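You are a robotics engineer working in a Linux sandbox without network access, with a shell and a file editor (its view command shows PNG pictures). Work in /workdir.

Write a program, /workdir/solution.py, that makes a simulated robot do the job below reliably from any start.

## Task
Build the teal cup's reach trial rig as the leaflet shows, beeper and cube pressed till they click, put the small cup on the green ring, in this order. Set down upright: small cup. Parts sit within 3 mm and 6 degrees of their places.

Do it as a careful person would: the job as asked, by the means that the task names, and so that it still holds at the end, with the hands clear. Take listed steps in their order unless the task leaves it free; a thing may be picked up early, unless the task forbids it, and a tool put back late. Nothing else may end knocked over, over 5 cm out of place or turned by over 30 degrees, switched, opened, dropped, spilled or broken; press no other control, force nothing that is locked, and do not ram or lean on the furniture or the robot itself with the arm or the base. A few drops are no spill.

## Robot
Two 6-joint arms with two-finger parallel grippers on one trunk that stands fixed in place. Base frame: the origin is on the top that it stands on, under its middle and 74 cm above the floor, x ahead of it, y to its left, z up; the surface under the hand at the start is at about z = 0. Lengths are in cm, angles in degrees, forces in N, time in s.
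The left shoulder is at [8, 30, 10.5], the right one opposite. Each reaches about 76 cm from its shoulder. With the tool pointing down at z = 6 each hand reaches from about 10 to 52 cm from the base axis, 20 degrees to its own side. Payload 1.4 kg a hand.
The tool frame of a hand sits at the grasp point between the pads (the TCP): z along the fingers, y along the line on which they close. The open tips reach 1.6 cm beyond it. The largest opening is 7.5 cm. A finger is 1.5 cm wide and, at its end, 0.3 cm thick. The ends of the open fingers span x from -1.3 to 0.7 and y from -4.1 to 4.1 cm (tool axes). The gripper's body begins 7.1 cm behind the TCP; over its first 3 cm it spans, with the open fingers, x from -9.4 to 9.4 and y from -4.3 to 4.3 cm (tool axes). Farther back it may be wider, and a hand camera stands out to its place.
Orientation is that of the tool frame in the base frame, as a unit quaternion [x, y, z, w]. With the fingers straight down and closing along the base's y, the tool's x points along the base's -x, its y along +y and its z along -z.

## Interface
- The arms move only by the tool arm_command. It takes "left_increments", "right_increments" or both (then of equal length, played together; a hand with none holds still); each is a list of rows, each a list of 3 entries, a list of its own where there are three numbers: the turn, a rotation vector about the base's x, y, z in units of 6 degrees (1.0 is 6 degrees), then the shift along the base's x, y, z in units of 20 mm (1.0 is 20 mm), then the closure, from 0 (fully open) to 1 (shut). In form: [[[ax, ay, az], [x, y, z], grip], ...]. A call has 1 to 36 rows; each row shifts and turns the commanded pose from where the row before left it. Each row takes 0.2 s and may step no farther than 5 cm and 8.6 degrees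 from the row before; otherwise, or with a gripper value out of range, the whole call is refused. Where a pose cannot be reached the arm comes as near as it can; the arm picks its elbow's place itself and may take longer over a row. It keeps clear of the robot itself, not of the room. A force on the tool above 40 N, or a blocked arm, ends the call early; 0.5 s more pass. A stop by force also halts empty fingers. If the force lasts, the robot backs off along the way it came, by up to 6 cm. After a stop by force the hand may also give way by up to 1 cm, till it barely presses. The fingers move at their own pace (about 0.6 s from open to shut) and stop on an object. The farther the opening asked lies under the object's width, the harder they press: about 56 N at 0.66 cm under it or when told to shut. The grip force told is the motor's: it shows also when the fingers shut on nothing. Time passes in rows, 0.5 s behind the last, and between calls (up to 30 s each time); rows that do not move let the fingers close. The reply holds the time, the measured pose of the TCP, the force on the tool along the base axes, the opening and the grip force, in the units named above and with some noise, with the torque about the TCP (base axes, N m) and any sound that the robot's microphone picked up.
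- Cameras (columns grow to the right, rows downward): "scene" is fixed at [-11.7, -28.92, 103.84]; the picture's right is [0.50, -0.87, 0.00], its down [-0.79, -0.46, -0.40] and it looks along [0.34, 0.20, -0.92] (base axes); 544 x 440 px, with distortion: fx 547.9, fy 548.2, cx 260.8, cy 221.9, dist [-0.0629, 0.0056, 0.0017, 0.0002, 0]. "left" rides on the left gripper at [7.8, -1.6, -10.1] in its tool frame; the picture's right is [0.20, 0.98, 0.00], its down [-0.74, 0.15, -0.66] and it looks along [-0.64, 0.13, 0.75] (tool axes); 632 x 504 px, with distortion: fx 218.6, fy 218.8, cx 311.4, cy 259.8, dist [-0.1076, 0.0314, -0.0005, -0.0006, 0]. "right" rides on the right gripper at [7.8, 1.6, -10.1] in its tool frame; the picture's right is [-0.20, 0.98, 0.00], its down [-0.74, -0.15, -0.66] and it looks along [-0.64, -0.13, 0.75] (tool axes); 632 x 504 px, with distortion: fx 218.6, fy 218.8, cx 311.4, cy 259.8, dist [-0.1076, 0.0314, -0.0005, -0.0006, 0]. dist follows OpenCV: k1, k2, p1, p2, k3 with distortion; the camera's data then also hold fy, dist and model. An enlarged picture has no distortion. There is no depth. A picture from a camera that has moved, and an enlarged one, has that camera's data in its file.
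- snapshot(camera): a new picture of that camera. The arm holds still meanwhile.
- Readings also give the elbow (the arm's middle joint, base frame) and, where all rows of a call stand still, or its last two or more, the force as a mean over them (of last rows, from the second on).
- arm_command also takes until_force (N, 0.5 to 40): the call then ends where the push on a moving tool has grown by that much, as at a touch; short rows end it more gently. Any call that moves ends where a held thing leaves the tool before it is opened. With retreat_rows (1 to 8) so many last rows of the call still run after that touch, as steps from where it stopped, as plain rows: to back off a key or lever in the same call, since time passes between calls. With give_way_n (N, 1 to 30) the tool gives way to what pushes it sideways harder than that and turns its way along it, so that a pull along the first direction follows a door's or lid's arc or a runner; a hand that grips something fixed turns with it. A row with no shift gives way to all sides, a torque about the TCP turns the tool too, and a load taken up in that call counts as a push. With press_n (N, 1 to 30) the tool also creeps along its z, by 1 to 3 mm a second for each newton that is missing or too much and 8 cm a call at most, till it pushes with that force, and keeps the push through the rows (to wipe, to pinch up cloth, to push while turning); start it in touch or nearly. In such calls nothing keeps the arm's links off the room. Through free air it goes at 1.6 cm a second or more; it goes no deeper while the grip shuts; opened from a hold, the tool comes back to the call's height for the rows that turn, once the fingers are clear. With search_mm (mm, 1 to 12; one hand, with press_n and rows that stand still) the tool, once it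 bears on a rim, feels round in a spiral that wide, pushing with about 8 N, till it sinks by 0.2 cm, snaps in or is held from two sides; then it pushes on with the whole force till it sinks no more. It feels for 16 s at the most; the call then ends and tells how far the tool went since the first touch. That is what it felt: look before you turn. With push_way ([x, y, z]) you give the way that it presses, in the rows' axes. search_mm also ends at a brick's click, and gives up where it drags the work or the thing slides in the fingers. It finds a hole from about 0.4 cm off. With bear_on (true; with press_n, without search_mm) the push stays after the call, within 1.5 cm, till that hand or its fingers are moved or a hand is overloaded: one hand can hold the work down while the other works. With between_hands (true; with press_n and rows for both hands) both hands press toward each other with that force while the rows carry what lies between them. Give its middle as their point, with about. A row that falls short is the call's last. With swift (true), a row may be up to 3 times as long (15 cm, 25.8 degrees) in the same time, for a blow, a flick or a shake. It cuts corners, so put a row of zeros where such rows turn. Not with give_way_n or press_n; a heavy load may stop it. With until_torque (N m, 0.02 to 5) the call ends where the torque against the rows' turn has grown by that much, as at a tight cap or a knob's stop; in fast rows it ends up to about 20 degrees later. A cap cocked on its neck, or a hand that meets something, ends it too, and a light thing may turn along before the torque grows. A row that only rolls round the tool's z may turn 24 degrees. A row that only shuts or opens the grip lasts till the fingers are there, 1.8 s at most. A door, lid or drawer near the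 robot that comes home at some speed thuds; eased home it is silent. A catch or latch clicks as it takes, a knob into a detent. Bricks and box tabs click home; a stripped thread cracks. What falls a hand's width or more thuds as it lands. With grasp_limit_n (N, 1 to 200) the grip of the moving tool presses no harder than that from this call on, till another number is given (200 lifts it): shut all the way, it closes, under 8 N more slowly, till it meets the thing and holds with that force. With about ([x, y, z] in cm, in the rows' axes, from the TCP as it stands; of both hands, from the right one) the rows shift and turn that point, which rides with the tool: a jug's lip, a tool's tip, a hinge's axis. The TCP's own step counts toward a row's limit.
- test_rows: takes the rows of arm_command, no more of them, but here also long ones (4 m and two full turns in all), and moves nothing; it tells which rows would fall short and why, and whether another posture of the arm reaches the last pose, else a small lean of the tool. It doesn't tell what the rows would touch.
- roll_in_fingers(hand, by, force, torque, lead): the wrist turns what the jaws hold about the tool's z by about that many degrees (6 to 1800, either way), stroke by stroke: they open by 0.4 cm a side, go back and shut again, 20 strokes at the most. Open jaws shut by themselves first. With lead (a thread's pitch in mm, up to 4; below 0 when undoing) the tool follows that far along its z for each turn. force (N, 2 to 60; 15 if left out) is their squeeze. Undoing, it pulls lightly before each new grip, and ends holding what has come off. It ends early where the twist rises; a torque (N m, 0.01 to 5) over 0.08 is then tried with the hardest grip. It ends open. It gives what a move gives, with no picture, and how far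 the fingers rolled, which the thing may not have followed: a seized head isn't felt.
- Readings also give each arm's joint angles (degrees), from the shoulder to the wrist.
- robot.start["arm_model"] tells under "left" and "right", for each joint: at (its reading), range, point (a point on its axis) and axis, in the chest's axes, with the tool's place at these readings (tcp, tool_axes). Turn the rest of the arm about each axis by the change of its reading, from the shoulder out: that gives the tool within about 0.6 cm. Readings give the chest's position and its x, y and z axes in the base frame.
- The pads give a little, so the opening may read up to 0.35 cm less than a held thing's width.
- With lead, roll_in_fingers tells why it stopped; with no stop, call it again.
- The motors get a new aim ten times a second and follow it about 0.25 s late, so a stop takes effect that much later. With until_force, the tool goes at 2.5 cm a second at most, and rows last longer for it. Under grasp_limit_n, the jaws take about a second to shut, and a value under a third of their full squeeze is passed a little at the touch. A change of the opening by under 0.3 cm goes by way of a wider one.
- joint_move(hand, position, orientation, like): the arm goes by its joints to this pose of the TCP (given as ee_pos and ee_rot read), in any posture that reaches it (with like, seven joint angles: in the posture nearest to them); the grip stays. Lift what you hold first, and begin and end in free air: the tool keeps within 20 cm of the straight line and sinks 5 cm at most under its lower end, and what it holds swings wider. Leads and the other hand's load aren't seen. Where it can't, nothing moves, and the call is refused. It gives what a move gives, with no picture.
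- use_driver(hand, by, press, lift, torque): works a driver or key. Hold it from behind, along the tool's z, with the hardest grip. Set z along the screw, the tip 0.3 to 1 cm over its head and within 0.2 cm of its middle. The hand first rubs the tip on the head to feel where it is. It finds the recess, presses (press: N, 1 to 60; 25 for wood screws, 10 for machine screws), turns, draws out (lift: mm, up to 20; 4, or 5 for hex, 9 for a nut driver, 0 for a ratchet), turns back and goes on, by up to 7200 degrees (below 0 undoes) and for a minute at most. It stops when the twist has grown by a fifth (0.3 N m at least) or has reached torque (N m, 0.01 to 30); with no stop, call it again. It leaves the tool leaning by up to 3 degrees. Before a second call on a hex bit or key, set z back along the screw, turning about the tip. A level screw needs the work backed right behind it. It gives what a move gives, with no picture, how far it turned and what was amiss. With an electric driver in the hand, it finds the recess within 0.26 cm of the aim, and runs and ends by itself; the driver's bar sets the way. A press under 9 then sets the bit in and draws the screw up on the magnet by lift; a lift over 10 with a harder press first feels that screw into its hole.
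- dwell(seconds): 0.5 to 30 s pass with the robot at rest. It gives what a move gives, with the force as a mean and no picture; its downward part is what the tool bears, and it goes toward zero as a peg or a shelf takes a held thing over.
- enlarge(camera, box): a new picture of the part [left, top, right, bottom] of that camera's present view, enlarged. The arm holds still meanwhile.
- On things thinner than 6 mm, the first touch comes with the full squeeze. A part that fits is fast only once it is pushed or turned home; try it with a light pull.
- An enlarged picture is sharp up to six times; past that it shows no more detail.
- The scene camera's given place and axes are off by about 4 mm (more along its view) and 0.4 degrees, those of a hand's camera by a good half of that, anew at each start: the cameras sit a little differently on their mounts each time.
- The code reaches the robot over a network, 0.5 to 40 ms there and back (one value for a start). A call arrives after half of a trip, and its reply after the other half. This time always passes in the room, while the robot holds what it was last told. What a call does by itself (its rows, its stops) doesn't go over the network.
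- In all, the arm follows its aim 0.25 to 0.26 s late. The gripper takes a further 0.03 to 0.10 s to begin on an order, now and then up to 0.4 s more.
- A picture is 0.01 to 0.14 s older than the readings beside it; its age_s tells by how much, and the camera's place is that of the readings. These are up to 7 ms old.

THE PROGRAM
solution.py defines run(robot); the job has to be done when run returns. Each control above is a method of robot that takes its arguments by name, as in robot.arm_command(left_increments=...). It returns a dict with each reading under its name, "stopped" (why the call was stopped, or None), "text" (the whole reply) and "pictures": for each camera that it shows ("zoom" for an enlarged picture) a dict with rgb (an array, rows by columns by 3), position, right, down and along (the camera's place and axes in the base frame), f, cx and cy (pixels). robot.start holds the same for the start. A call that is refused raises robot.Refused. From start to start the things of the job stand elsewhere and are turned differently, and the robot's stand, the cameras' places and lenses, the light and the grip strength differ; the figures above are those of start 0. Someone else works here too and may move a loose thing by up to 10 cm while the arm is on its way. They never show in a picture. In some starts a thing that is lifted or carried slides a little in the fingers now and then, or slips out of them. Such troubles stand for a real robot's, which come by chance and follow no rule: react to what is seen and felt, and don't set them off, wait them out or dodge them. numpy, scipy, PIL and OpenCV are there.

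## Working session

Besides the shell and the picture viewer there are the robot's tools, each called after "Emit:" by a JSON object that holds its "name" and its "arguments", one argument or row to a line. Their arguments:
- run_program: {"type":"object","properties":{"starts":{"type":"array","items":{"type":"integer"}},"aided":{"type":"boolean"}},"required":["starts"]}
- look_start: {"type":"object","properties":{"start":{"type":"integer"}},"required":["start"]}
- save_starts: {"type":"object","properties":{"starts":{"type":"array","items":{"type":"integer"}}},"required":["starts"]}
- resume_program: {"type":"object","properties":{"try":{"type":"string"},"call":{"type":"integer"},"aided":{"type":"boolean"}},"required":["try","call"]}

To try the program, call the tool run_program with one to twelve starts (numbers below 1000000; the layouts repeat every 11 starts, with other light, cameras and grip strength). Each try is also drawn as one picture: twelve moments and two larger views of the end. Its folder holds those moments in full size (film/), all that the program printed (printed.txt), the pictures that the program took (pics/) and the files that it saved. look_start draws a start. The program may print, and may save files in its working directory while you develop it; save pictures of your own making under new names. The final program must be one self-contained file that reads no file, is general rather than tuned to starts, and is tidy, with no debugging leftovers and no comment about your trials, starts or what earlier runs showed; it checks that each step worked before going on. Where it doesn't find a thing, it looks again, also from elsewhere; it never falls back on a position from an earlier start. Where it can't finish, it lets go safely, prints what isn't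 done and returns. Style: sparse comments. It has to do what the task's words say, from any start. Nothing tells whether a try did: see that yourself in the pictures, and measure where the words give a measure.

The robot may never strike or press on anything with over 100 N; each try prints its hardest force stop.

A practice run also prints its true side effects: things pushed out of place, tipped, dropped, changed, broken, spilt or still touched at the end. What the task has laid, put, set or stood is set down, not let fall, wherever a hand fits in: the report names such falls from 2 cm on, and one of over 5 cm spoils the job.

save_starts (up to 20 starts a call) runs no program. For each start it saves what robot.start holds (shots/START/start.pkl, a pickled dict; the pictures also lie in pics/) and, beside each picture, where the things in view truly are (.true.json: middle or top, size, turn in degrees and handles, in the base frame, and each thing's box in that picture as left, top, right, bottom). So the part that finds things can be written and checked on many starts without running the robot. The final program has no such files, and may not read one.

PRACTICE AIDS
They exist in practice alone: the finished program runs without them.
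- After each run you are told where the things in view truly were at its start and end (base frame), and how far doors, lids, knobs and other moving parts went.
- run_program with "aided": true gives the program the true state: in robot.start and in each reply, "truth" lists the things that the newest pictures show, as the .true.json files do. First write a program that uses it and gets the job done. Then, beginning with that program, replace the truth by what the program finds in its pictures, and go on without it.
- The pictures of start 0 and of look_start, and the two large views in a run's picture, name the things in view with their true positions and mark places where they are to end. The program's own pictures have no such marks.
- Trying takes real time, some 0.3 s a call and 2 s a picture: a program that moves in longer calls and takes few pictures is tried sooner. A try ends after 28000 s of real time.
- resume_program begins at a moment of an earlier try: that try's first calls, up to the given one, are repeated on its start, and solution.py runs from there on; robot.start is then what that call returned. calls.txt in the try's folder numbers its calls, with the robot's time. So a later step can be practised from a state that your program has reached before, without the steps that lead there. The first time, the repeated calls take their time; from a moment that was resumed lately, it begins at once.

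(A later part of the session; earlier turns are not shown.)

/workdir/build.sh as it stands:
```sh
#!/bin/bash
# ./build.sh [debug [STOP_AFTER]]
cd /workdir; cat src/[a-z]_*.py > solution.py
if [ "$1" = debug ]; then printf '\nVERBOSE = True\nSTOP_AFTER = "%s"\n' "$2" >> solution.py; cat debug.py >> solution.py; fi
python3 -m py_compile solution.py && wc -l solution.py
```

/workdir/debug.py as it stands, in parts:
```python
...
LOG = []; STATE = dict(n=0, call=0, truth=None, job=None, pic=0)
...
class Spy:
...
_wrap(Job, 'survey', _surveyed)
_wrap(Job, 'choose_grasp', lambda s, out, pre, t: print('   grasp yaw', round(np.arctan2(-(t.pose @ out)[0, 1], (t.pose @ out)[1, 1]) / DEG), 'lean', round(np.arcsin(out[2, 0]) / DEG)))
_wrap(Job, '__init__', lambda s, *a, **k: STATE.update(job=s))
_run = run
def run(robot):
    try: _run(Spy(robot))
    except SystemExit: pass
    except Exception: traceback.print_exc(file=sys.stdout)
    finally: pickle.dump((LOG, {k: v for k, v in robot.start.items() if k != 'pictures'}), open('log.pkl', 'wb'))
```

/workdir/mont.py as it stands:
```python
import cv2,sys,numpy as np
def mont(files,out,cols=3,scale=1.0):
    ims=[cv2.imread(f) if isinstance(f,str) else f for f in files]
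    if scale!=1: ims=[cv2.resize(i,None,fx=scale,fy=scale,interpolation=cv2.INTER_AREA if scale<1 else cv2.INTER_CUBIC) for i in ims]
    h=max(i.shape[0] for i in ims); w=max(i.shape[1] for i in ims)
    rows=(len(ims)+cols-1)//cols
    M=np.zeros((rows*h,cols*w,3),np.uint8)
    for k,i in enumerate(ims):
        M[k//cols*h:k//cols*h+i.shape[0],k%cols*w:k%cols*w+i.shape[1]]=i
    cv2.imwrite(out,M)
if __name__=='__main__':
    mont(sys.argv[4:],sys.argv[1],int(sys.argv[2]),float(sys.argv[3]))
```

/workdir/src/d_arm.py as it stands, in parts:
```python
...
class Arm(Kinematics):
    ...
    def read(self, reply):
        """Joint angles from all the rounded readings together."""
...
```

View /workdir/tmp/m.png

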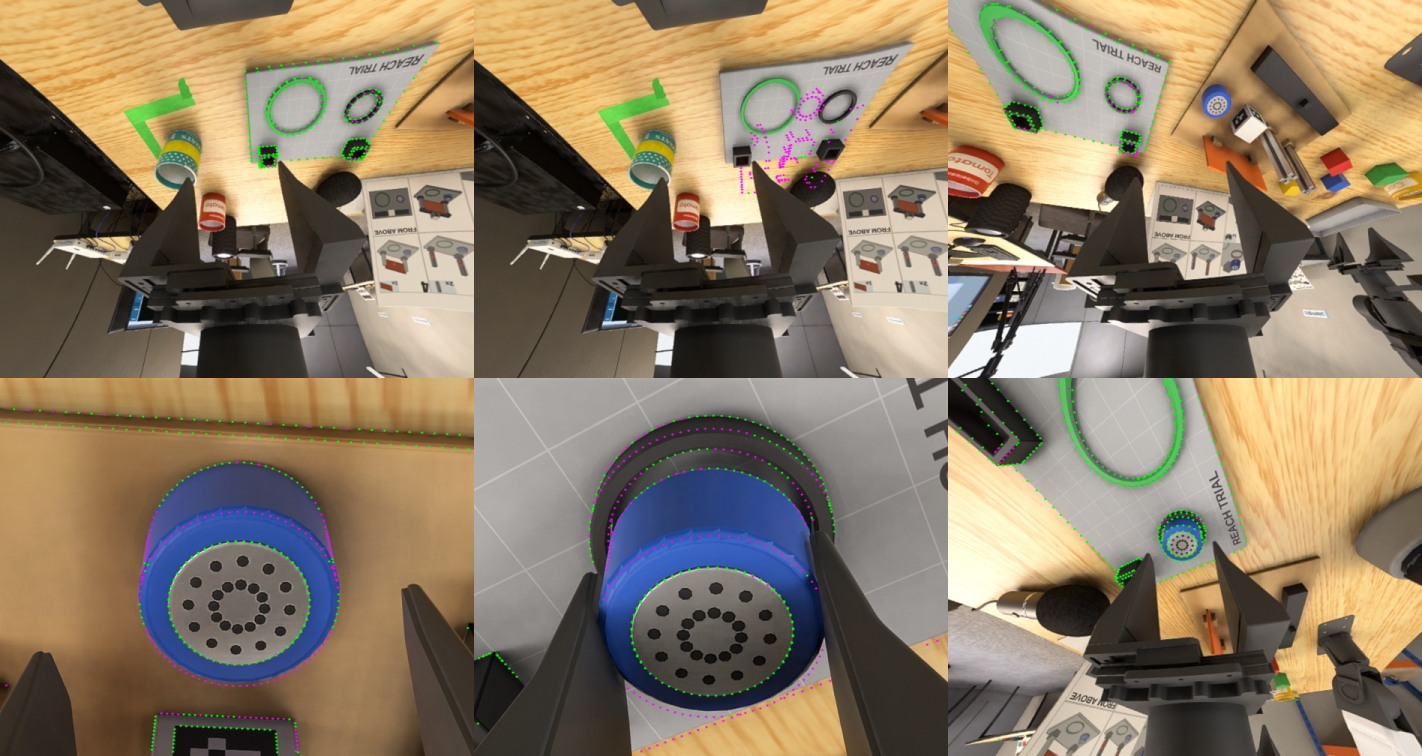

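Emit:
{"name": "run_program", "arguments": {
  "starts": [0],
  "aided": true
}}

```text
start 0: the program ran to its end; ended at 305 s after 212 calls; force stops 0; side effects: none; picture: runs/010_start0/film.png
truly, at the start (base frame, cm): trial base middle [25.5, -19.3, 1.8], turned -93.0 degrees; slotted post middle [24.1, 17.8, 6.3], turned -102.0 degrees; slotted post middle [22.8, 11.4, 6.3], turned -102.0 degrees; orange screen middle [28.8, 8.1, 4.6], turned -102.0 degrees; top rail middle [15.8, 11.8, 2.3], turned -102.0 degrees; marker cube middle [21.7, 6.0, 2.6], turned -102.0 degrees; blue beeper middle [20.4, -0.3, 2.0], turned -102.0 degrees; small cup middle [27.1, -42.5, 4.1], turned -129.0 degrees; green ring top [22.8, -23.1, 1.4], turned -93.0 degrees; yellow wooden block middle [33.0, 29.0, 2.0], turned -76.0 degrees; red tomato tub middle [45.9, -42.2, 4.1], turned -41.0 degrees; blue wooden block middle [28.0, 40.0, 2.0], turned -93.0 degrees; trial rig leaflet middle [53.0, 16.5, 13.3], turned -90.0 degrees; microphone mute button middle [50.6, -16.0, 4.3], slid to -0.0 (shut 0.0, open 0.2); microphone middle [47.5, -14.4, 2.8], turned -26.0 degrees; red wooden block middle [23.0, 32.0, 2.0], turned -110.0 degrees
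truly, at the end (base frame, cm): trial base middle [25.5, -19.3, 1.8], turned -93.0 degrees; slotted post middle [31.4, -11.6, 6.9], turned -93.0 degrees; slotted post middle [30.6, -27.5, 6.9], turned 177.0 degrees; orange screen middle [31.0, -19.7, 7.4], turned -93.0 degrees; top rail middle [30.9, -19.6, 12.9], turned -93.0 degrees; marker cube middle [30.9, -19.6, 15.0], turned -93.0 degrees; blue beeper middle [23.8, -13.2, 2.6], turned -123.0 degrees; small cup middle [22.9, -23.1, 5.5], turned -99.0 degrees; green ring top [22.8, -23.1, 1.4], turned -93.0 degrees; blue wooden block middle [28.0, 40.0, 2.0], turned -93.0 degrees; green wooden block middle [22.0, 50.0, 2.0], turned -59.0 degrees; yellow corn tub middle [23.0, 62.0, 2.8], turned -60.0 degrees; cereal bowl middle [52.0, 47.0, 3.4], turned -90.0 degrees; yellow wooden block middle [33.0, 29.0, 2.0], turned -76.0 degrees; red wooden block middle [23.0, 32.0, 2.0], turned -110.0 degrees; foam windscreen middle [42.0, -11.7, 3.7], turned -26.0 degrees
truly, parts that move: microphone mute button slides from 0 (shut) to 2 (open) mm: -0 at the start, -0 to -0 on the way, -0 at the end
0.01  0.01 -0.03  0.21  0.02] rel [-0.12 -0.04  0.59] tilt [ 0.45 -0.16] yaw -0.0
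  fit65 [199] v2 base:0.63/448 cup:0.52/480 post 1:0.49/26 post 2:0.70/7 cube:0.00/0 beeper:0.82/48 screen:0.90/21 rail:0.87/13 dcam [-0.02  0.   -0.04] [ 0.01 -0.16 -0.06]
     grip [ 2.59 -0.04  4.84] d [-0.03  0.01 -0.02  0.04 -0.32 -0.03] rel [-0.11 -0.03  0.61] tilt [-0.03 -0.12] yaw -0.0
    [200] nudge at [ 23.04 -22.66   7.63] lead [ 0.03 -0.38  0.05 -0.27  0.04 -0.32] F [-0.3  0.4  0.6] w 6.5 rel [-0.06  0.02  0.74] tilt [-0.39  0.11] yaw 0.9
    [201] nudge at [ 23.04 -22.66   7.49] lead [-0.28  0.11 -0.01 -0.26 -0.08 -0.12] F [-0.1  0.3  0.9] w 6.5 rel [-0.07 -0.02  0.6 ] tilt [0.   0.07] yaw 0.2
    [202] nudge at [ 23.06 -22.74   7.55] lead [ 0.02 -0.54  0.03 -0.3  -0.03 -0.36] F [ 0.   0.8 -0.1] w 6.5 rel [0.04 0.01 0.67] tilt [-0.18  0.43] yaw 0.9
    [203] nudge at [ 22.97 -22.74   6.91] lead [-0.07  0.14  0.3  -0.69  0.01  0.29] F [-0.5 -0.3  0.9] w 6.5 rel [ 0.02 -0.07  0.02] tilt [-0.21  0.18] yaw 0.6
    [204] straight at [ 23.04 -22.72   6.91] lead [-0.34  0.2  -0.39 -0.71 -0.37  0.44] F [-1.5  0.4  2.5] w 6.5 rel [ 0.   -0.02  0.02] tilt [0.01 0.12] yaw 0.3
    [205] push at [ 23.   -22.78   6.89] lead [ 0.06  0.36  0.58  0.94 -0.36 -0.02] F [0.13 1.08 2.99] w 6.5 rel [ 0.06 -0.05  0.  ] tilt [-0.04  0.13] yaw 0.3
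    [206] push at [ 22.99 -22.8    6.9 ] lead [ 0.    0.21  0.7   0.93 -0.39 -0.11] F [-0.14  1.12  3.38] w 6.5 rel [ 0.08 -0.06  0.01] tilt [-0.06  0.14] yaw 0.3
    [207] push at [ 23.   -22.79   6.89] lead [-0.02  0.07  0.73  0.98 -0.37 -0.12] F [-0.32  0.88  2.59] w 6.5 rel [ 0.08 -0.05  0.01] tilt [-0.03  0.16] yaw 0.3
    [208] push at [ 23.   -22.79   6.89] lead [-0.02  0.13  0.71  0.95 -0.36 -0.12] F [-0.39  0.9   2.19] w 6.5 rel [ 0.08 -0.06  0.  ] tilt [-0.01  0.16] yaw 0.3
    [209] push at [ 23.03 -22.8    6.91] lead [ 0.01  0.02  0.21  0.2  -0.15 -0.13] F [0.13 0.59 0.55] w 6.5 rel [ 0.07 -0.02  0.02] tilt [-0.13  0.11] yaw 0.2
    [210] jaws at [ 23.02 -22.79   6.91] lead [-0.02  0.02  0.21  0.2  -0.14 -0.11] F [0.23 0.51 0.48] w 7.5 
    [211] straight at [ 23.19 -22.95  12.71] lead [ 0.42  0.24 -0.77  0.64  0.08  0.3 ] F [-0.6  0.3 -0.4] w 7.5 
  fit66 [212] v1 base:0.80/164 cup:0.57/186 post 1:0.50/25 post 2:0.60/15 cube:0.53/42 beeper:0.85/51 screen:0.74/18 rail:0.47/49 dcam [-0.    0.01  0.  ] [ 0.06 -0.01  0.04]
   placed cup [ 0.02 -0.01  0.04] [ 0.25 -0.02] err [ 1.95  0.27  0.8   0.9   3.04 -0.64  0.06 -0.09  0.5   0.49]
```

View /workdir/runs/010_start0/film.png

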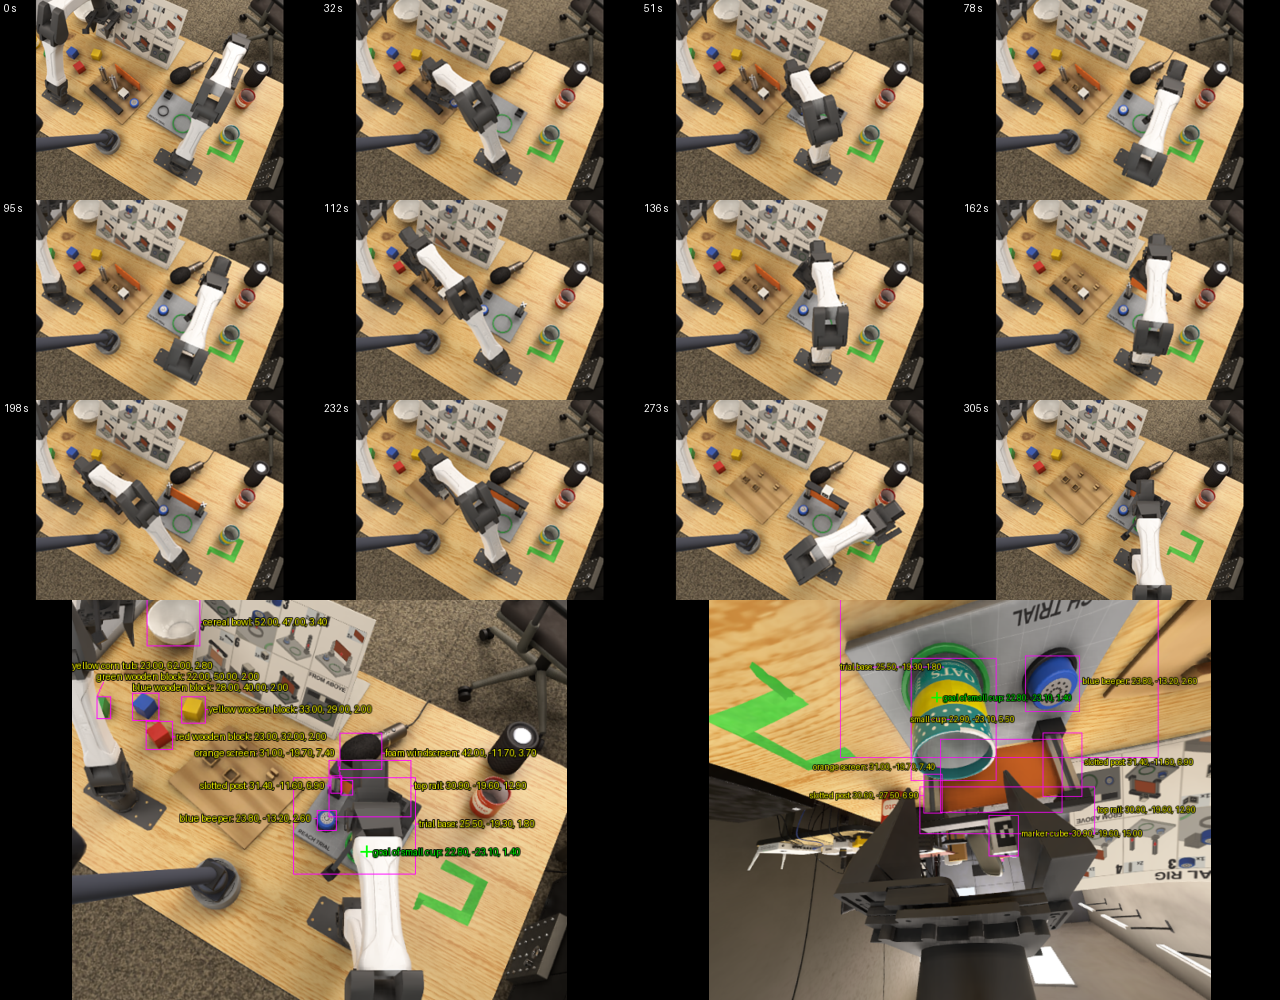

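```bash
cd /workdir && sed -n '/== pick post 2/,/== pick post 1/p' runs/010_start0/printed.txt | sed 's/ lead \[[^]]*\]//; s/ dcam.*//' | cut -c1-150; grep -E '==|!!|placed|grasp' runs/010_start0/printed.txt | cut -c1-110
```

```text
== pick post 2 call 31 t=55.1 cpu=23
   grasp yaw 80 lean -25
    [32] travel at [22.28 11.53 15.52] F [-0.7 -1.9 -1.9] w 4.22 
  fit19 [33] v1 board:0.54/44 post 1:0.68/70 post 2:0.88/86 cube:0.93/34 screen:0.89/40 rail:0.67/39
  fit20 [34] v2 board:0.48/132 post 1:0.56/168 post 2:0.66/323 cube:0.92/60 screen:0.85/117 rail:0.53/129
    [35] straight at [22.17 11.56 13.77] F [-0.6  0.5  0.2] w 4.22 
    [36] straight at [22.2  11.56  9.81] F [0.7 1.8 0.5] w 4.22 
  fit21 [37] v1 board:0.51/49 post 2:0.73/93
    [38] nudge at [22.21 11.55  9.85] F [0.4 0.5 0.1] w 4.22 
    [39] nudge at [22.32 11.6   9.87] F [0.5 0.8 0.3] w 4.22 
    [40] nudge at [22.32 11.54  9.99] F [ 0.5  0.6 -0.6] w 4.22 
    [41] jaws at [22.29 11.48  9.98] F [0.27 0.31 0.  ] w 1.93 
    [42] straight at [22.42 11.29 12.98] F [-1.2 -1.8 -1.3] w 1.93 
== place post 2 call 42 t=70.4 cpu=27
    [43] travel at [ 30.57 -26.82  14.49] F [0.3 0.2 1.1] w 1.93 rel [-0.22 -0.12  3.9 ] tilt [-0.07 -0.07] yaw 0.2
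  fit22 [44] v1 base:0.89/173 post 2:0.45/102 beeper:0.00/0
     grip [ 3.5  -0.03  8.48] d [-0.17 -0.03  0.05  0.11 -0.86 -0.1 ] rel [-0.37  0.06  3.91] tilt [-1.08 -0.13] yaw 0.3
  fit23 [45] v2 base:0.81/454 post 2:0.39/234 beeper:0.00/0
     grip [ 3.44 -0.05  8.5 ] d [-0.06 -0.02  0.02  0.11 -0.29 -0.05] rel [-0.33  0.11  3.88] tilt [-1.69 -0.18] yaw 0.3
    [46] straight at [ 30.58 -27.06  13.15] F [ 0.4  1.  -0.8] w 1.93 rel [-0.02 -0.03  2.58] tilt [-0.  -0.1] yaw 0.1
  fit24 [47] v1 base:0.90/177 post 2:0.48/102 beeper:0.00/0
     grip [ 3.46 -0.04  8.5 ] d [ 0.02  0.01 -0.   -0.08  0.02 -0.  ] rel [ 0.   -0.01  2.59] tilt [ 0.03 -0.11] yaw 0.1
  fit25 [48] v2 base:0.83/360 post 2:0.41/232 beeper:0.00/0
     grip [ 3.44 -0.03  8.49] d [-0.02  0.01 -0.   -0.14 -0.16 -0.06] rel [ 0.   -0.01  2.58] tilt [-0.25 -0.29] yaw 0.2
    [49] nudge at [ 30.64 -27.19  12.56] F [-0.3 -0.3 -0.5] w 1.93 rel [0.09 0.06 2.  ] tilt [-0.36 -0.31] yaw -0.1
    [50] push at [ 30.59 -27.2   12.3 ] F [1.77 0.46 1.5 ] w 1.93 rel [ 0.1  -0.04  1.74] tilt [-0.07 -0.36] yaw -0.0
    [51] straight at [ 30.69 -27.06  10.55] F [-0.4  0.2  0.3] w 1.93 rel [-0.04  0.04 -0.01] tilt [ 0.07 -0.38] yaw -0.4
    [52] push at [ 30.66 -27.2   10.43] F [0.89 0.59 4.35] w 1.93 rel [ 0.1  -0.03 -0.14] tilt [ 0.36 -0.4 ] yaw -0.6
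    [53] push at [ 30.67 -27.23  10.4 ] F [-0.23  1.45  5.83] w 1.93 rel [ 0.13 -0.04 -0.16] tilt [ 0.44 -0.4 ] yaw -0.6
    [54] push at [ 30.65 -27.23  10.38] F [0.03 0.49 7.17] w 1.93 rel [ 0.13 -0.06 -0.18] tilt [ 0.48 -0.4 ] yaw -0.6
    [55] push at [ 30.63 -27.22  10.38] F [-0.24  0.73  8.26] w 1.93 rel [ 0.11 -0.1  -0.19] tilt [ 0.56 -0.46] yaw -0.6
    [56] push at [ 30.7  -27.2   10.47] F [-0.41 -0.18  2.7 ] w 1.93 rel [ 0.08  0.02 -0.09] tilt [ 0.28 -0.5 ] yaw -0.5
    [57] jaws at [ 30.7  -27.19  10.47] F [ 0.29 -0.23  0.75] w 3.41 
    [58] straight at [ 30.86 -27.12  15.57] F [-0.5  0.9 -1.8] w 3.41 
  fit26 [59] v1 base:0.89/156 post 2:0.60/87 beeper:0.00/0
   placed post 2 [ 0.01 -0.01 -0.13] [-0.49 -0.18] err [ 1.59  0.11  0.96  0.52  2.94 -0.74  0.04 -0.06  0.59  0.66]
== pick post 1 call 59 t=95.2 cpu=32
== pick beeper call 5 t=19.6 cpu=16
   grasp yaw 94 lean 0
== place beeper call 14 t=35.4 cpu=19
   !! 23 arm_command None ['heard: snap']
   placed beeper [ 0.04 -0.03  0.09] [-0.14  0.25] err [ 1.7   0.38  0.81  0.47  3.09 -0.68  0.02 -0.05  0.65 
== pick post 2 call 31 t=55.1 cpu=23
   grasp yaw 80 lean -25
== place post 2 call 42 t=70.4 cpu=27
   placed post 2 [ 0.01 -0.01 -0.13] [-0.49 -0.18] err [ 1.59  0.11  0.96  0.52  2.94 -0.74  0.04 -0.06  0.59 
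== pick post 1 call 59 t=95.2 cpu=32
   grasp yaw 80 lean -25
== place post 1 call 74 t=115.1 cpu=34
   placed post 1 [ 0.06 -0.03 -0.09] [ 0.18 -0.56] err [ 1.49  0.09  0.94  0.73  2.96 -0.69  0.06 -0.09  0.6  
== pick screen call 92 t=139.5 cpu=40
   grasp yaw 79 lean -15
== place screen call 105 t=155.6 cpu=42
   placed screen [ 0.08  0.01 -0.06] [ 0.25 -0.26] err [ 1.5   0.09  0.96  0.79  2.99 -0.67  0.07 -0.11  0.58 
== pick rail call 123 t=181.6 cpu=48
   grasp yaw 80 lean -10
== place rail call 135 t=199.2 cpu=52
   placed rail [ 0.02 -0.06  0.15] [-0.47 -0.09] err [ 1.53  0.1   0.96  0.8   3.06 -0.66  0.07 -0.1   0.55  0
== pick cube call 154 t=223.8 cpu=58
   grasp yaw 79 lean -15
== place cube call 165 t=240.3 cpu=61
   !! 175 arm_command None ['heard: snap']
   placed cube [0.03 0.06 0.02] [-0.37 -0.5 ] err [ 1.57  0.18  0.87  0.89  3.06 -0.65  0.07 -0.1   0.52  0.49
== pick cup call 182 t=263.6 cpu=67
   grasp yaw -31 lean -30
== place cup call 191 t=278.9 cpu=70
   placed cup [ 0.02 -0.01  0.04] [ 0.25 -0.02] err [ 1.95  0.27  0.8   0.9   3.04 -0.64  0.06 -0.09  0.5   0.
```

```bash
cd /workdir && sed -i 's/round(np.arcsin(out\[2, 0\]) \/ DEG)/round(-np.arcsin(out[2, 0]) \/ DEG)/' debug.py; grep -E 'fit.*v2' runs/010_start0/printed.txt | sed 's/ dcam.*//' | tail -17| cut -c1-140; python3 mont.py tmp/m.png 3 0.8 runs/010_start0/fit0{25,41,49,57,61,65}.jpg
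```

```text
  fit23 [45] v2 base:0.81/454 post 2:0.39/234 beeper:0.00/0
  fit25 [48] v2 base:0.83/360 post 2:0.41/232 beeper:0.00/0
  fit28 [62] v2 board:0.39/110 post 1:0.50/375 cube:0.00/0 screen:0.91/67 rail:0.56/70
  fit31 [77] v2 base:0.90/425 post 1:0.67/233 post 2:0.00/0 beeper:0.91/53
  fit33 [81] v2 base:0.91/322 post 1:0.67/234 post 2:0.00/0 beeper:0.90/54
  fit36 [95] v2 board:0.57/166 post 1:0.00/0 cube:0.71/210 screen:0.70/160 rail:0.68/84
  fit39 [108] v2 base:0.86/419 post 1:0.82/114 post 2:0.69/66 beeper:0.87/118 screen:0.88/118
  fit41 [111] v2 base:0.85/440 post 1:0.84/114 post 2:0.68/85 beeper:0.85/120 screen:0.85/118
  fit44 [126] v2 board:0.77/208 cube:0.88/223 rail:0.93/309
  fit47 [138] v2 base:0.86/372 post 1:0.00/0 post 2:0.00/0 beeper:0.82/108 screen:0.00/0 rail:0.91/263
  fit49 [141] v2 base:0.87/412 post 1:0.00/0 post 2:0.00/0 beeper:0.79/108 screen:0.00/0 rail:0.92/253
  fit52 [157] v2 board:0.53/85 post 1:0.00/0 cube:0.80/285 beeper:0.00/0
  fit55 [168] v2 base:0.87/304 post 1:0.00/0 post 2:0.00/0 cube:0.64/179 beeper:0.66/122 screen:0.00/0 rail:0.82/83
  fit57 [171] v2 base:0.84/289 post 1:0.00/0 post 2:0.00/0 cube:0.66/175 beeper:0.63/115 screen:0.00/0 rail:0.87/74
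  fit60 [185] v2 cup:0.41/649 post 2:0.11/10
  fit63 [194] v2 base:0.60/421 cup:0.52/473 post 1:0.48/29 post 2:0.00/2 cube:0.00/0 beeper:0.81/55 screen:0.79/26 rail:0.69/28
  fit65 [199] v2 base:0.63/448 cup:0.52/480 post 1:0.49/26 post 2:0.70/7 cube:0.00/0 beeper:0.82/48 screen:0.90/21 rail:0.87/13
```

View /workdir/tmp/m.png

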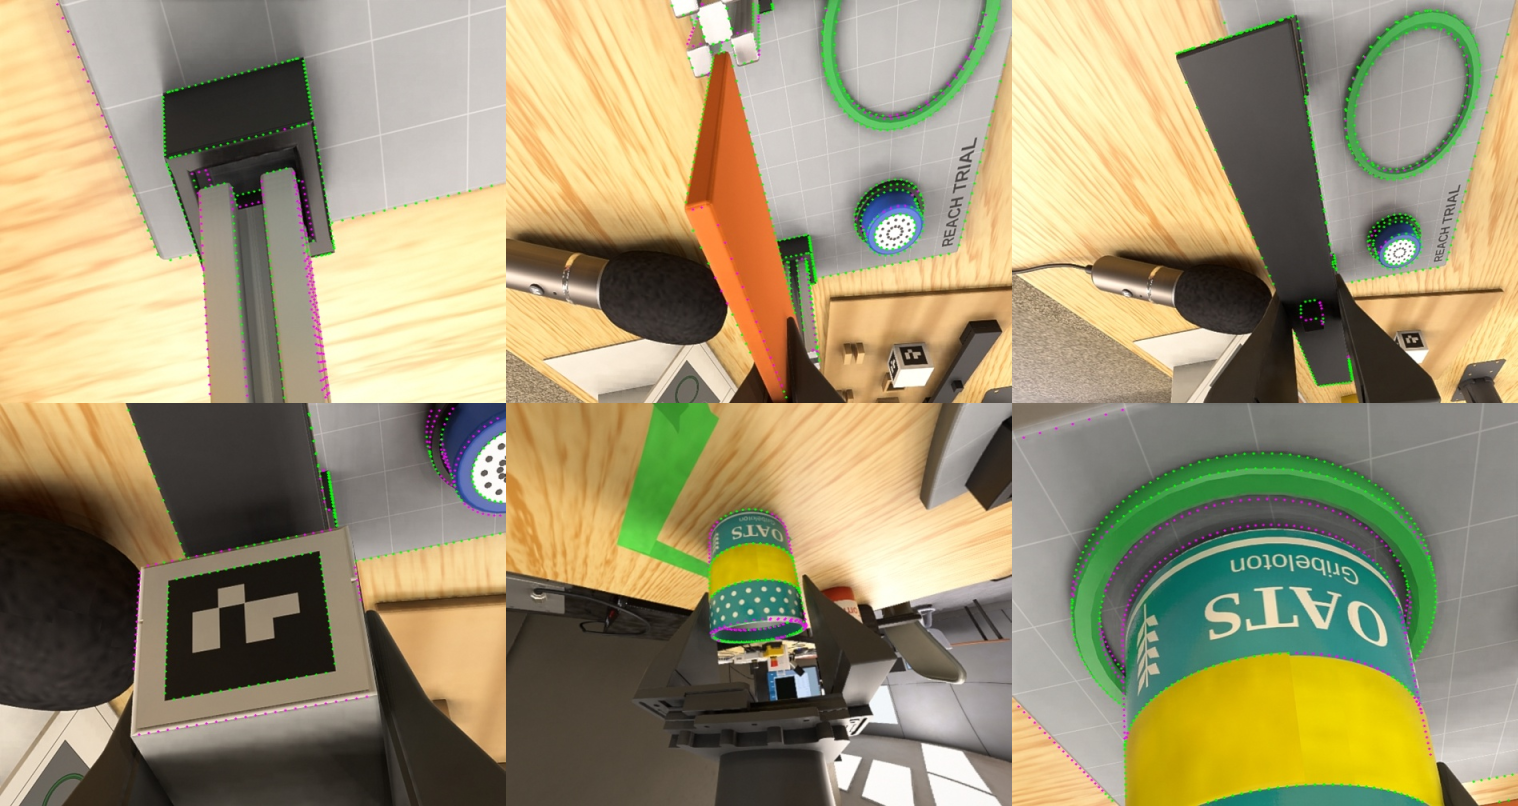

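```bash
cd /workdir && cat >> debug.py <<'EOF'
_run2 = run
def run(robot):
    _run2(robot); print(' ' * 1500); print('.')
EOF
sed -i '$d' debug.py; sed -i '$d' debug.py; sed -i '$d' debug.py
python3 - <<'EOF'
p='/workdir/debug.py'; s=open(p).read()
a=s.index('_run = run')
s=s[:a]+'''_run = run
def run(robot):
    out = sys.stdout; sys.stdout = open('debug.txt', 'w'); end = 'OK'
    try: _run(Spy(robot))
    except SystemExit: pass
    except Exception as e: traceback.print_exc(file=sys.stdout); end = repr(e)
    finally:
        pickle.dump((LOG, {k: v for k, v in robot.start.items() if k != 'pictures'}), open('log.pkl', 'wb'))
        sys.stdout.close(); sys.stdout = out; print(end)
'''
open(p,'w').write(s)
EOF
./build.sh debug none
```

```text
1380 solution.py
```

Emit:
{"name": "run_program", "arguments": {
  "starts": [1,2,3,5,14,22],
  "aided": true
}}

```text
start 1: the program ran to its end; ended at 320 s after 241 calls; force stops 0; side effects: none; picture: runs/011_start1/film.png
truly, at the start (base frame, cm): trial base middle [23.2, -21.1, 1.8], turned -74.0 degrees; slotted post middle [29.8, 17.3, 6.3], turned -86.0 degrees; slotted post middle [30.2, 10.8, 6.3], turned -86.0 degrees; orange screen middle [36.9, 9.3, 4.6], turned -86.0 degrees; top rail middle [23.3, 9.3, 2.3], turned -86.0 degrees; marker cube middle [30.6, 5.3, 2.6], turned -86.0 degrees; blue beeper middle [31.1, -1.2, 2.0], turned -86.0 degrees; small cup middle [20.4, -47.5, 4.1], turned -128.0 degrees; green ring top [21.9, -25.7, 1.4], turned -74.0 degrees; yellow wooden block middle [33.0, 29.0, 2.0], turned -76.0 degrees; red tomato tub middle [43.0, -43.1, 4.1], turned -16.0 degrees; blue wooden block middle [28.0, 40.0, 2.0], turned -93.0 degrees; trial rig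 leaflet middle [53.0, 16.5, 13.3], turned -90.0 degrees; microphone mute button middle [50.6, -16.0, 4.3], slid to -0.0 (shut 0.0, open 0.2); microphone middle [47.5, -14.4, 2.8], turned -26.0 degrees; red wooden block middle [23.0, 32.0, 2.0], turned -110.0 degrees
truly, at the end (base frame, cm): trial base middle [23.2, -21.1, 1.8], turned -74.0 degrees; slotted post middle [26.3, -11.9, 6.9], turned -74.0 degrees; slotted post middle [30.6, -27.3, 6.9], turned -164.0 degrees; orange screen middle [28.5, -19.7, 7.4], turned -74.0 degrees; top rail middle [28.4, -19.7, 12.9], turned -74.0 degrees; marker cube middle [28.4, -19.7, 15.0], turned 16.0 degrees; blue beeper middle [19.7, -15.9, 2.6], turned -89.0 degrees; small cup middle [21.9, -25.6, 5.5], turned -74.0 degrees; green ring top [21.9, -25.6, 1.4], turned -74.0 degrees; blue wooden block middle [28.0, 40.0, 2.0], turned -93.0 degrees; green wooden block middle [22.0, 50.0, 2.0], turned -59.0 degrees; yellow corn tub middle [23.0, 62.0, 2.8], turned -60.0 degrees; cereal bowl middle [52.0, 47.0, 3.4], turned -90.0 degrees; yellow wooden block middle [33.0, 29.0, 2.0], turned -76.0 degrees; red wooden block middle [23.0, 32.0, 2.0], turned -110.0 degrees; foam windscreen middle [42.0, -11.7, 3.7], turned -26.0 degrees
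truly, parts that move: microphone mute button slides from 0 (shut) to 2 (open) mm: -0 at the start, -0 to -0 on the way, -0 at the end
OK

start 2: the program ran to its end; ended at 314 s after 236 calls; force stops 0; side effects: none; picture: runs/011_start2/film.png
truly, at the start (base frame, cm): trial base middle [23.6, -18.4, 1.8], turned -75.0 degrees; slotted post middle [29.6, 17.6, 6.3], turned -95.0 degrees; slotted post middle [29.0, 11.2, 6.3], turned -95.0 degrees; orange screen middle [35.3, 8.6, 4.6], turned -95.0 degrees; top rail middle [22.0, 10.7, 2.3], turned -95.0 degrees; marker cube middle [28.6, 5.7, 2.6], turned -95.0 degrees; blue beeper middle [28.0, -0.8, 2.0], turned -95.0 degrees; small cup middle [27.7, -41.5, 4.1], turned -96.0 degrees; green ring top [22.2, -22.9, 1.4], turned -75.0 degrees; yellow wooden block middle [33.0, 29.0, 2.0], turned -76.0 degrees; blue wooden block middle [28.0, 40.0, 2.0], turned -93.0 degrees; trial rig leaflet middle [53.0, 16.5, 13.3], turned -90.0 degrees; microphone mute button middle [50.6, -16.0, 4.3], slid to -0.0 (shut 0.0, open 0.2); microphone middle [47.5, -14.4, 2.8], turned -26.0 degrees; red wooden block middle [23.0, 32.0, 2.0], turned -110.0 degrees; foam windscreen middle [42.0, -11.7, 3.7], turned -26.0 degrees
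truly, at the end (base frame, cm): trial base middle [23.6, -18.4, 1.8], turned -75.0 degrees; slotted post middle [26.8, -9.2, 6.9], turned -75.0 degrees; slotted post middle [31.0, -24.7, 6.9], turned -165.0 degrees; orange screen middle [28.9, -17.0, 7.4], turned -75.0 degrees; top rail middle [28.9, -16.9, 12.9], turned -75.0 degrees; marker cube middle [28.9, -16.9, 15.0], turned -75.0 degrees; blue beeper middle [20.1, -13.1, 2.6], turned -89.0 degrees; small cup middle [22.2, -23.0, 5.5], turned -68.0 degrees; green ring top [22.2, -22.9, 1.4], turned -75.0 degrees; blue wooden block middle [28.0, 40.0, 2.0], turned -93.0 degrees; green wooden block middle [22.0, 50.0, 2.0], turned -59.0 degrees; cereal bowl middle [52.0, 47.0, 3.4], turned -90.0 degrees; yellow wooden block middle [33.0, 29.0, 2.0], turned -76.0 degrees; red wooden block middle [23.0, 32.0, 2.0], turned -110.0 degrees; foam windscreen middle [42.0, -11.7, 3.7], turned -26.0 degrees; microphone middle [47.5, -14.4, 2.8], turned -26.0 degrees
truly, parts that move: microphone mute button slides from 0 (shut) to 2 (open) mm: -0 at the start, -0 to -0 on the way, -0 at the end
OK

start 3: the program ran to its end; ended at 327 s after 212 calls; force stops 0; side effects: none; picture: runs/011_start3/film.png
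truly, at the start (base frame, cm): trial base middle [22.6, -44.6, 1.8], turned -107.0 degrees; slotted post middle [21.5, -2.6, 6.3], turned -90.0 degrees; slotted post middle [21.5, -9.1, 6.3], turned -90.0 degrees; orange screen middle [27.9, -11.1, 4.6], turned -90.0 degrees; top rail middle [14.4, -10.1, 2.3], turned -90.0 degrees; marker cube middle [21.4, -14.6, 2.6], turned -90.0 degrees; blue beeper middle [21.4, -21.1, 2.0], turned -90.0 degrees; small cup middle [25.6, -67.4, 4.1], turned -95.0 degrees; green ring top [19.0, -47.7, 1.4], turned -107.0 degrees; foam windscreen middle [42.0, -31.7, 3.7], turned -26.0 degrees; microphone middle [47.5, -34.4, 2.8], turned -26.0 degrees; microphone mute button middle [50.6, -36.0, 4.3], slid to -0.0 (shut 0.0, open 0.2); cereal bowl middle [52.0, 27.0, 3.4], turned -90.0 degrees; blue wooden block middle [28.0, 20.0, 2.0], turned -93.0 degrees; green wooden block middle [22.0, 30.0, 2.0], turned -59.0 degrees; yellow corn tub middle [23.0, 42.0, 2.8], turned -60.0 degrees
truly, at the end (base frame, cm): trial base middle [22.6, -44.6, 1.8], turned -107.0 degrees; slotted post middle [30.2, -38.5, 6.9], turned 163.0 degrees; slotted post middle [25.5, -53.8, 6.9], turned 163.0 degrees; orange screen middle [27.9, -46.2, 7.4], turned 73.0 degrees; top rail middle [27.9, -46.1, 12.9], turned 73.0 degrees; marker cube middle [27.9, -46.1, 15.0], turned 73.0 degrees; blue beeper middle [22.5, -38.3, 2.6], turned -153.0 degrees; small cup middle [19.3, -47.6, 5.5], turned -84.0 degrees; green ring top [19.0, -47.7, 1.4], turned -107.0 degrees; yellow corn tub middle [23.0, 42.0, 2.8], turned -60.0 degrees; grey tray middle [47.0, 53.0, 1.8], turned 0.0 degrees; green wooden block middle [22.0, 30.0, 2.0], turned -59.0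 degrees; red tomato tub middle [41.3, -59.5, 4.1], turned 25.0 degrees; foam windscreen middle [42.0, -31.7, 3.7], turned -26.0 degrees; cereal bowl middle [52.0, 27.0, 3.4], turned -90.0 degrees; blue wooden block middle [28.0, 20.0, 2.0], turned -93.0 degrees
truly, parts that move: microphone mute button slides from 0 (shut) to 2 (open) mm: -0 at the start, -0 to -0 on the way, -0 at the end
OK

start 5: the program ran to its end; ended at 381 s after 278 calls; force stops 0; side effects: cup is still touched; picture: runs/011_start5/film.png
truly, at the start (base frame, cm): trial base middle [21.8, -34.9, 1.8], turned -94.0 degrees; slotted post middle [20.3, 7.8, 6.3], turned -98.0 degrees; slotted post middle [19.4, 1.4, 6.3], turned -98.0 degrees; orange screen middle [25.5, -1.6, 4.6], turned -98.0 degrees; top rail middle [12.3, 1.4, 2.3], turned -98.0 degrees; marker cube middle [18.6, -4.1, 2.6], turned -98.0 degrees; blue beeper middle [17.6, -10.5, 2.0], turned -98.0 degrees; small cup middle [25.4, -57.1, 4.1], turned -130.0 degrees; green ring top [19.0, -38.7, 1.4], turned -94.0 degrees; foam windscreen middle [42.0, -21.7, 3.7], turned -26.0 degrees; microphone middle [47.5, -24.4, 2.8], turned -26.0 degrees; microphone mute button middle [50.6, -26.0, 4.3], slid to -0.0 (shut 0.0, open 0.2); blue wooden block middle [28.0, 30.0, 2.0], turned -93.0 degrees; yellow wooden block middle [33.0, 19.0, 2.0], turned -76.0 degrees; cereal bowl middle [52.0, 37.0, 3.4], turned -90.0 degrees; red wooden block middle [23.0, 22.0, 2.0], turned -110.0 degrees
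truly, at the end (base frame, cm): trial base middle [21.8, -34.9, 1.8], turned -94.0 degrees; slotted post middle [27.8, -27.3, 6.9], turned 176.0 degrees; slotted post middle [26.6, -43.3, 6.9], turned 176.0 degrees; orange screen middle [27.2, -35.2, 7.4], turned 86.0 degrees; top rail middle [27.2, -35.3, 12.9], turned 86.0 degrees; marker cube middle [27.2, -35.3, 15.0], turned 86.0 degrees; blue beeper middle [20.2, -28.8, 2.6], turned -139.0 degrees; small cup middle [19.3, -38.7, 6.1], turned -105.0 degrees; green ring top [19.0, -38.7, 1.4], turned -94.0 degrees; yellow corn tub middle [23.0, 52.0, 2.8], turned -60.0 degrees; green wooden block middle [22.0, 40.0, 2.0], turned -59.0 degrees; blue wooden block middle [28.0, 30.0, 2.0], turned -93.0 degrees; cereal bowl middle [52.0, 37.0, 3.4], turned -90.0 degrees; grey tray middle [47.0, 63.0, 1.8], turned 0.0 degrees; foam windscreen middle [42.0, -21.7, 3.7], turned -26.0 degrees; red wooden block middle [23.0, 22.0, 2.0], turned -110.0 degrees
truly, parts that move: microphone mute button slides from 0 (shut) to 2 (open) mm: -0 at the start, -0 to -0 on the way, -0 at the end
Trouble('the cup did not go into its place')

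start 14: the program ran to its end; ended at 461 s after 310 calls; force stops 0; side effects: cup is still touched; picture: runs/011_start14/film.png
truly, at the start (base frame, cm): trial base middle [22.6, -44.6, 1.8], turned -107.0 degrees; slotted post middle [21.5, -2.6, 6.3], turned -90.0 degrees; slotted post middle [21.5, -9.1, 6.3], turned -90.0 degrees; orange screen middle [27.9, -11.1, 4.6], turned -90.0 degrees; top rail middle [14.4, -10.1, 2.3], turned -90.0 degrees; marker cube middle [21.4, -14.6, 2.6], turned -90.0 degrees; blue beeper middle [21.4, -21.1, 2.0], turned -90.0 degrees; small cup middle [25.6, -67.4, 4.1], turned -95.0 degrees; green ring top [19.0, -47.7, 1.4], turned -107.0 degrees; foam windscreen middle [42.0, -31.7, 3.7], turned -26.0 degrees; microphone middle [47.5, -34.4, 2.8], turned -26.0 degrees; microphone mute button middle [50.6, -36.0, 4.3], slid to -0.0 (shut 0.0, open 0.2); cereal bowl middle [52.0, 27.0, 3.4], turned -90.0 degrees; blue wooden block middle [28.0, 20.0, 2.0], turned -93.0 degrees; green wooden block middle [22.0, 30.0, 2.0], turned -59.0 degrees; yellow corn tub middle [23.0, 42.0, 2.8], turned -60.0 degrees
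truly, at the end (base frame, cm): trial base middle [22.6, -44.6, 1.8], turned -107.0 degrees; slotted post middle [30.3, -38.6, 6.9], turned 163.0 degrees; orange screen middle [19.0, -43.5, 2.1], turned 154.0 degrees; top rail middle [28.0, -46.2, 12.9], turned 73.0 degrees; marker cube middle [28.0, -46.2, 15.0], turned 73.0 degrees; blue beeper middle [22.5, -38.3, 2.6], turned -152.0 degrees; small cup middle [17.7, -43.1, 16.1], turned -118.0 degrees; green ring top [19.1, -47.7, 1.4], turned -107.0 degrees; yellow corn tub middle [23.0, 42.0, 2.8], turned -60.0 degrees; grey tray middle [47.0, 53.0, 1.8], turned 0.0 degrees; green wooden block middle [22.0, 30.0, 2.0], turned -59.0 degrees; foam windscreen middle [42.0, -31.7, 3.7], turned -26.0 degrees; cereal bowl middle [52.0, 27.0, 3.4], turned -90.0 degrees; red tomato tub middle [41.3, -59.5, 4.1], turned 25.0 degrees; blue wooden block middle [28.0, 20.0, 2.0], turned -93.0 degrees; microphone middle [47.5, -34.4, 2.8], turned -26.0 degrees
truly, parts that move: microphone mute button slides from 0 (shut) to 2 (open) mm: -0 at the start, -0 to -0 on the way, -0 at the end
Trouble('the cup did not go into its place')

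start 22: the program ran to its end; ended at 292 s after 209 calls; force stops 0; side effects: none; picture: runs/011_start22/film.png
truly, at the start (base frame, cm): trial base middle [25.5, -19.3, 1.8], turned -93.0 degrees; slotted post middle [24.1, 17.8, 6.3], turned -102.0 degrees; slotted post middle [22.8, 11.4, 6.3], turned -102.0 degrees; orange screen middle [28.8, 8.1, 4.6], turned -102.0 degrees; top rail middle [15.8, 11.8, 2.3], turned -102.0 degrees; marker cube middle [21.7, 6.0, 2.6], turned -102.0 degrees; blue beeper middle [20.4, -0.3, 2.0], turned -102.0 degrees; small cup middle [27.1, -42.5, 4.1], turned -129.0 degrees; green ring top [22.8, -23.1, 1.4], turned -93.0 degrees; yellow wooden block middle [33.0, 29.0, 2.0], turned -76.0 degrees; red tomato tub middle [45.9, -42.2, 4.1], turned -41.0 degrees; blue wooden block middle [28.0, 40.0, 2.0], turned -93.0 degrees; trial rig leaflet middle [53.0, 16.5, 13.3], turned -90.0 degrees; microphone mute button middle [50.6, -16.0, 4.3], slid to -0.0 (shut 0.0, open 0.2); microphone middle [47.5, -14.4, 2.8], turned -26.0 degrees; red wooden block middle [23.0, 32.0, 2.0], turned -110.0 degrees
truly, at the end (base frame, cm): trial base middle [25.5, -19.3, 1.8], turned -93.0 degrees; slotted post middle [31.4, -11.5, 6.9], turned -93.0 degrees; slotted post middle [30.6, -27.5, 6.9], turned 177.0 degrees; orange screen middle [31.0, -19.5, 7.4], turned -93.0 degrees; top rail middle [30.9, -19.5, 12.9], turned -93.0 degrees; marker cube middle [30.9, -19.5, 15.0], turned -93.0 degrees; blue beeper middle [23.8, -13.2, 2.6], turned -122.0 degrees; small cup middle [22.9, -23.1, 5.5], turned -84.0 degrees; green ring top [22.8, -23.1, 1.4], turned -93.0 degrees; blue wooden block middle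 [28.0, 40.0, 2.0], turned -93.0 degrees; green wooden block middle [22.0, 50.0, 2.0], turned -59.0 degrees; cereal bowl middle [52.0, 47.0, 3.4], turned -90.0 degrees; yellow wooden block middle [33.0, 29.0, 2.0], turned -76.0 degrees; red wooden block middle [23.0, 32.0, 2.0], turned -110.0 degrees; foam windscreen middle [42.0, -11.7, 3.7], turned -26.0 degrees; microphone middle [47.5, -14.4, 2.8], turned -26.0 degrees
truly, parts that move: microphone mute button slides from 0 (shut) to 2 (open) mm: -0 at the start, -0 to -0 on the way, -0 at the end
OK
```

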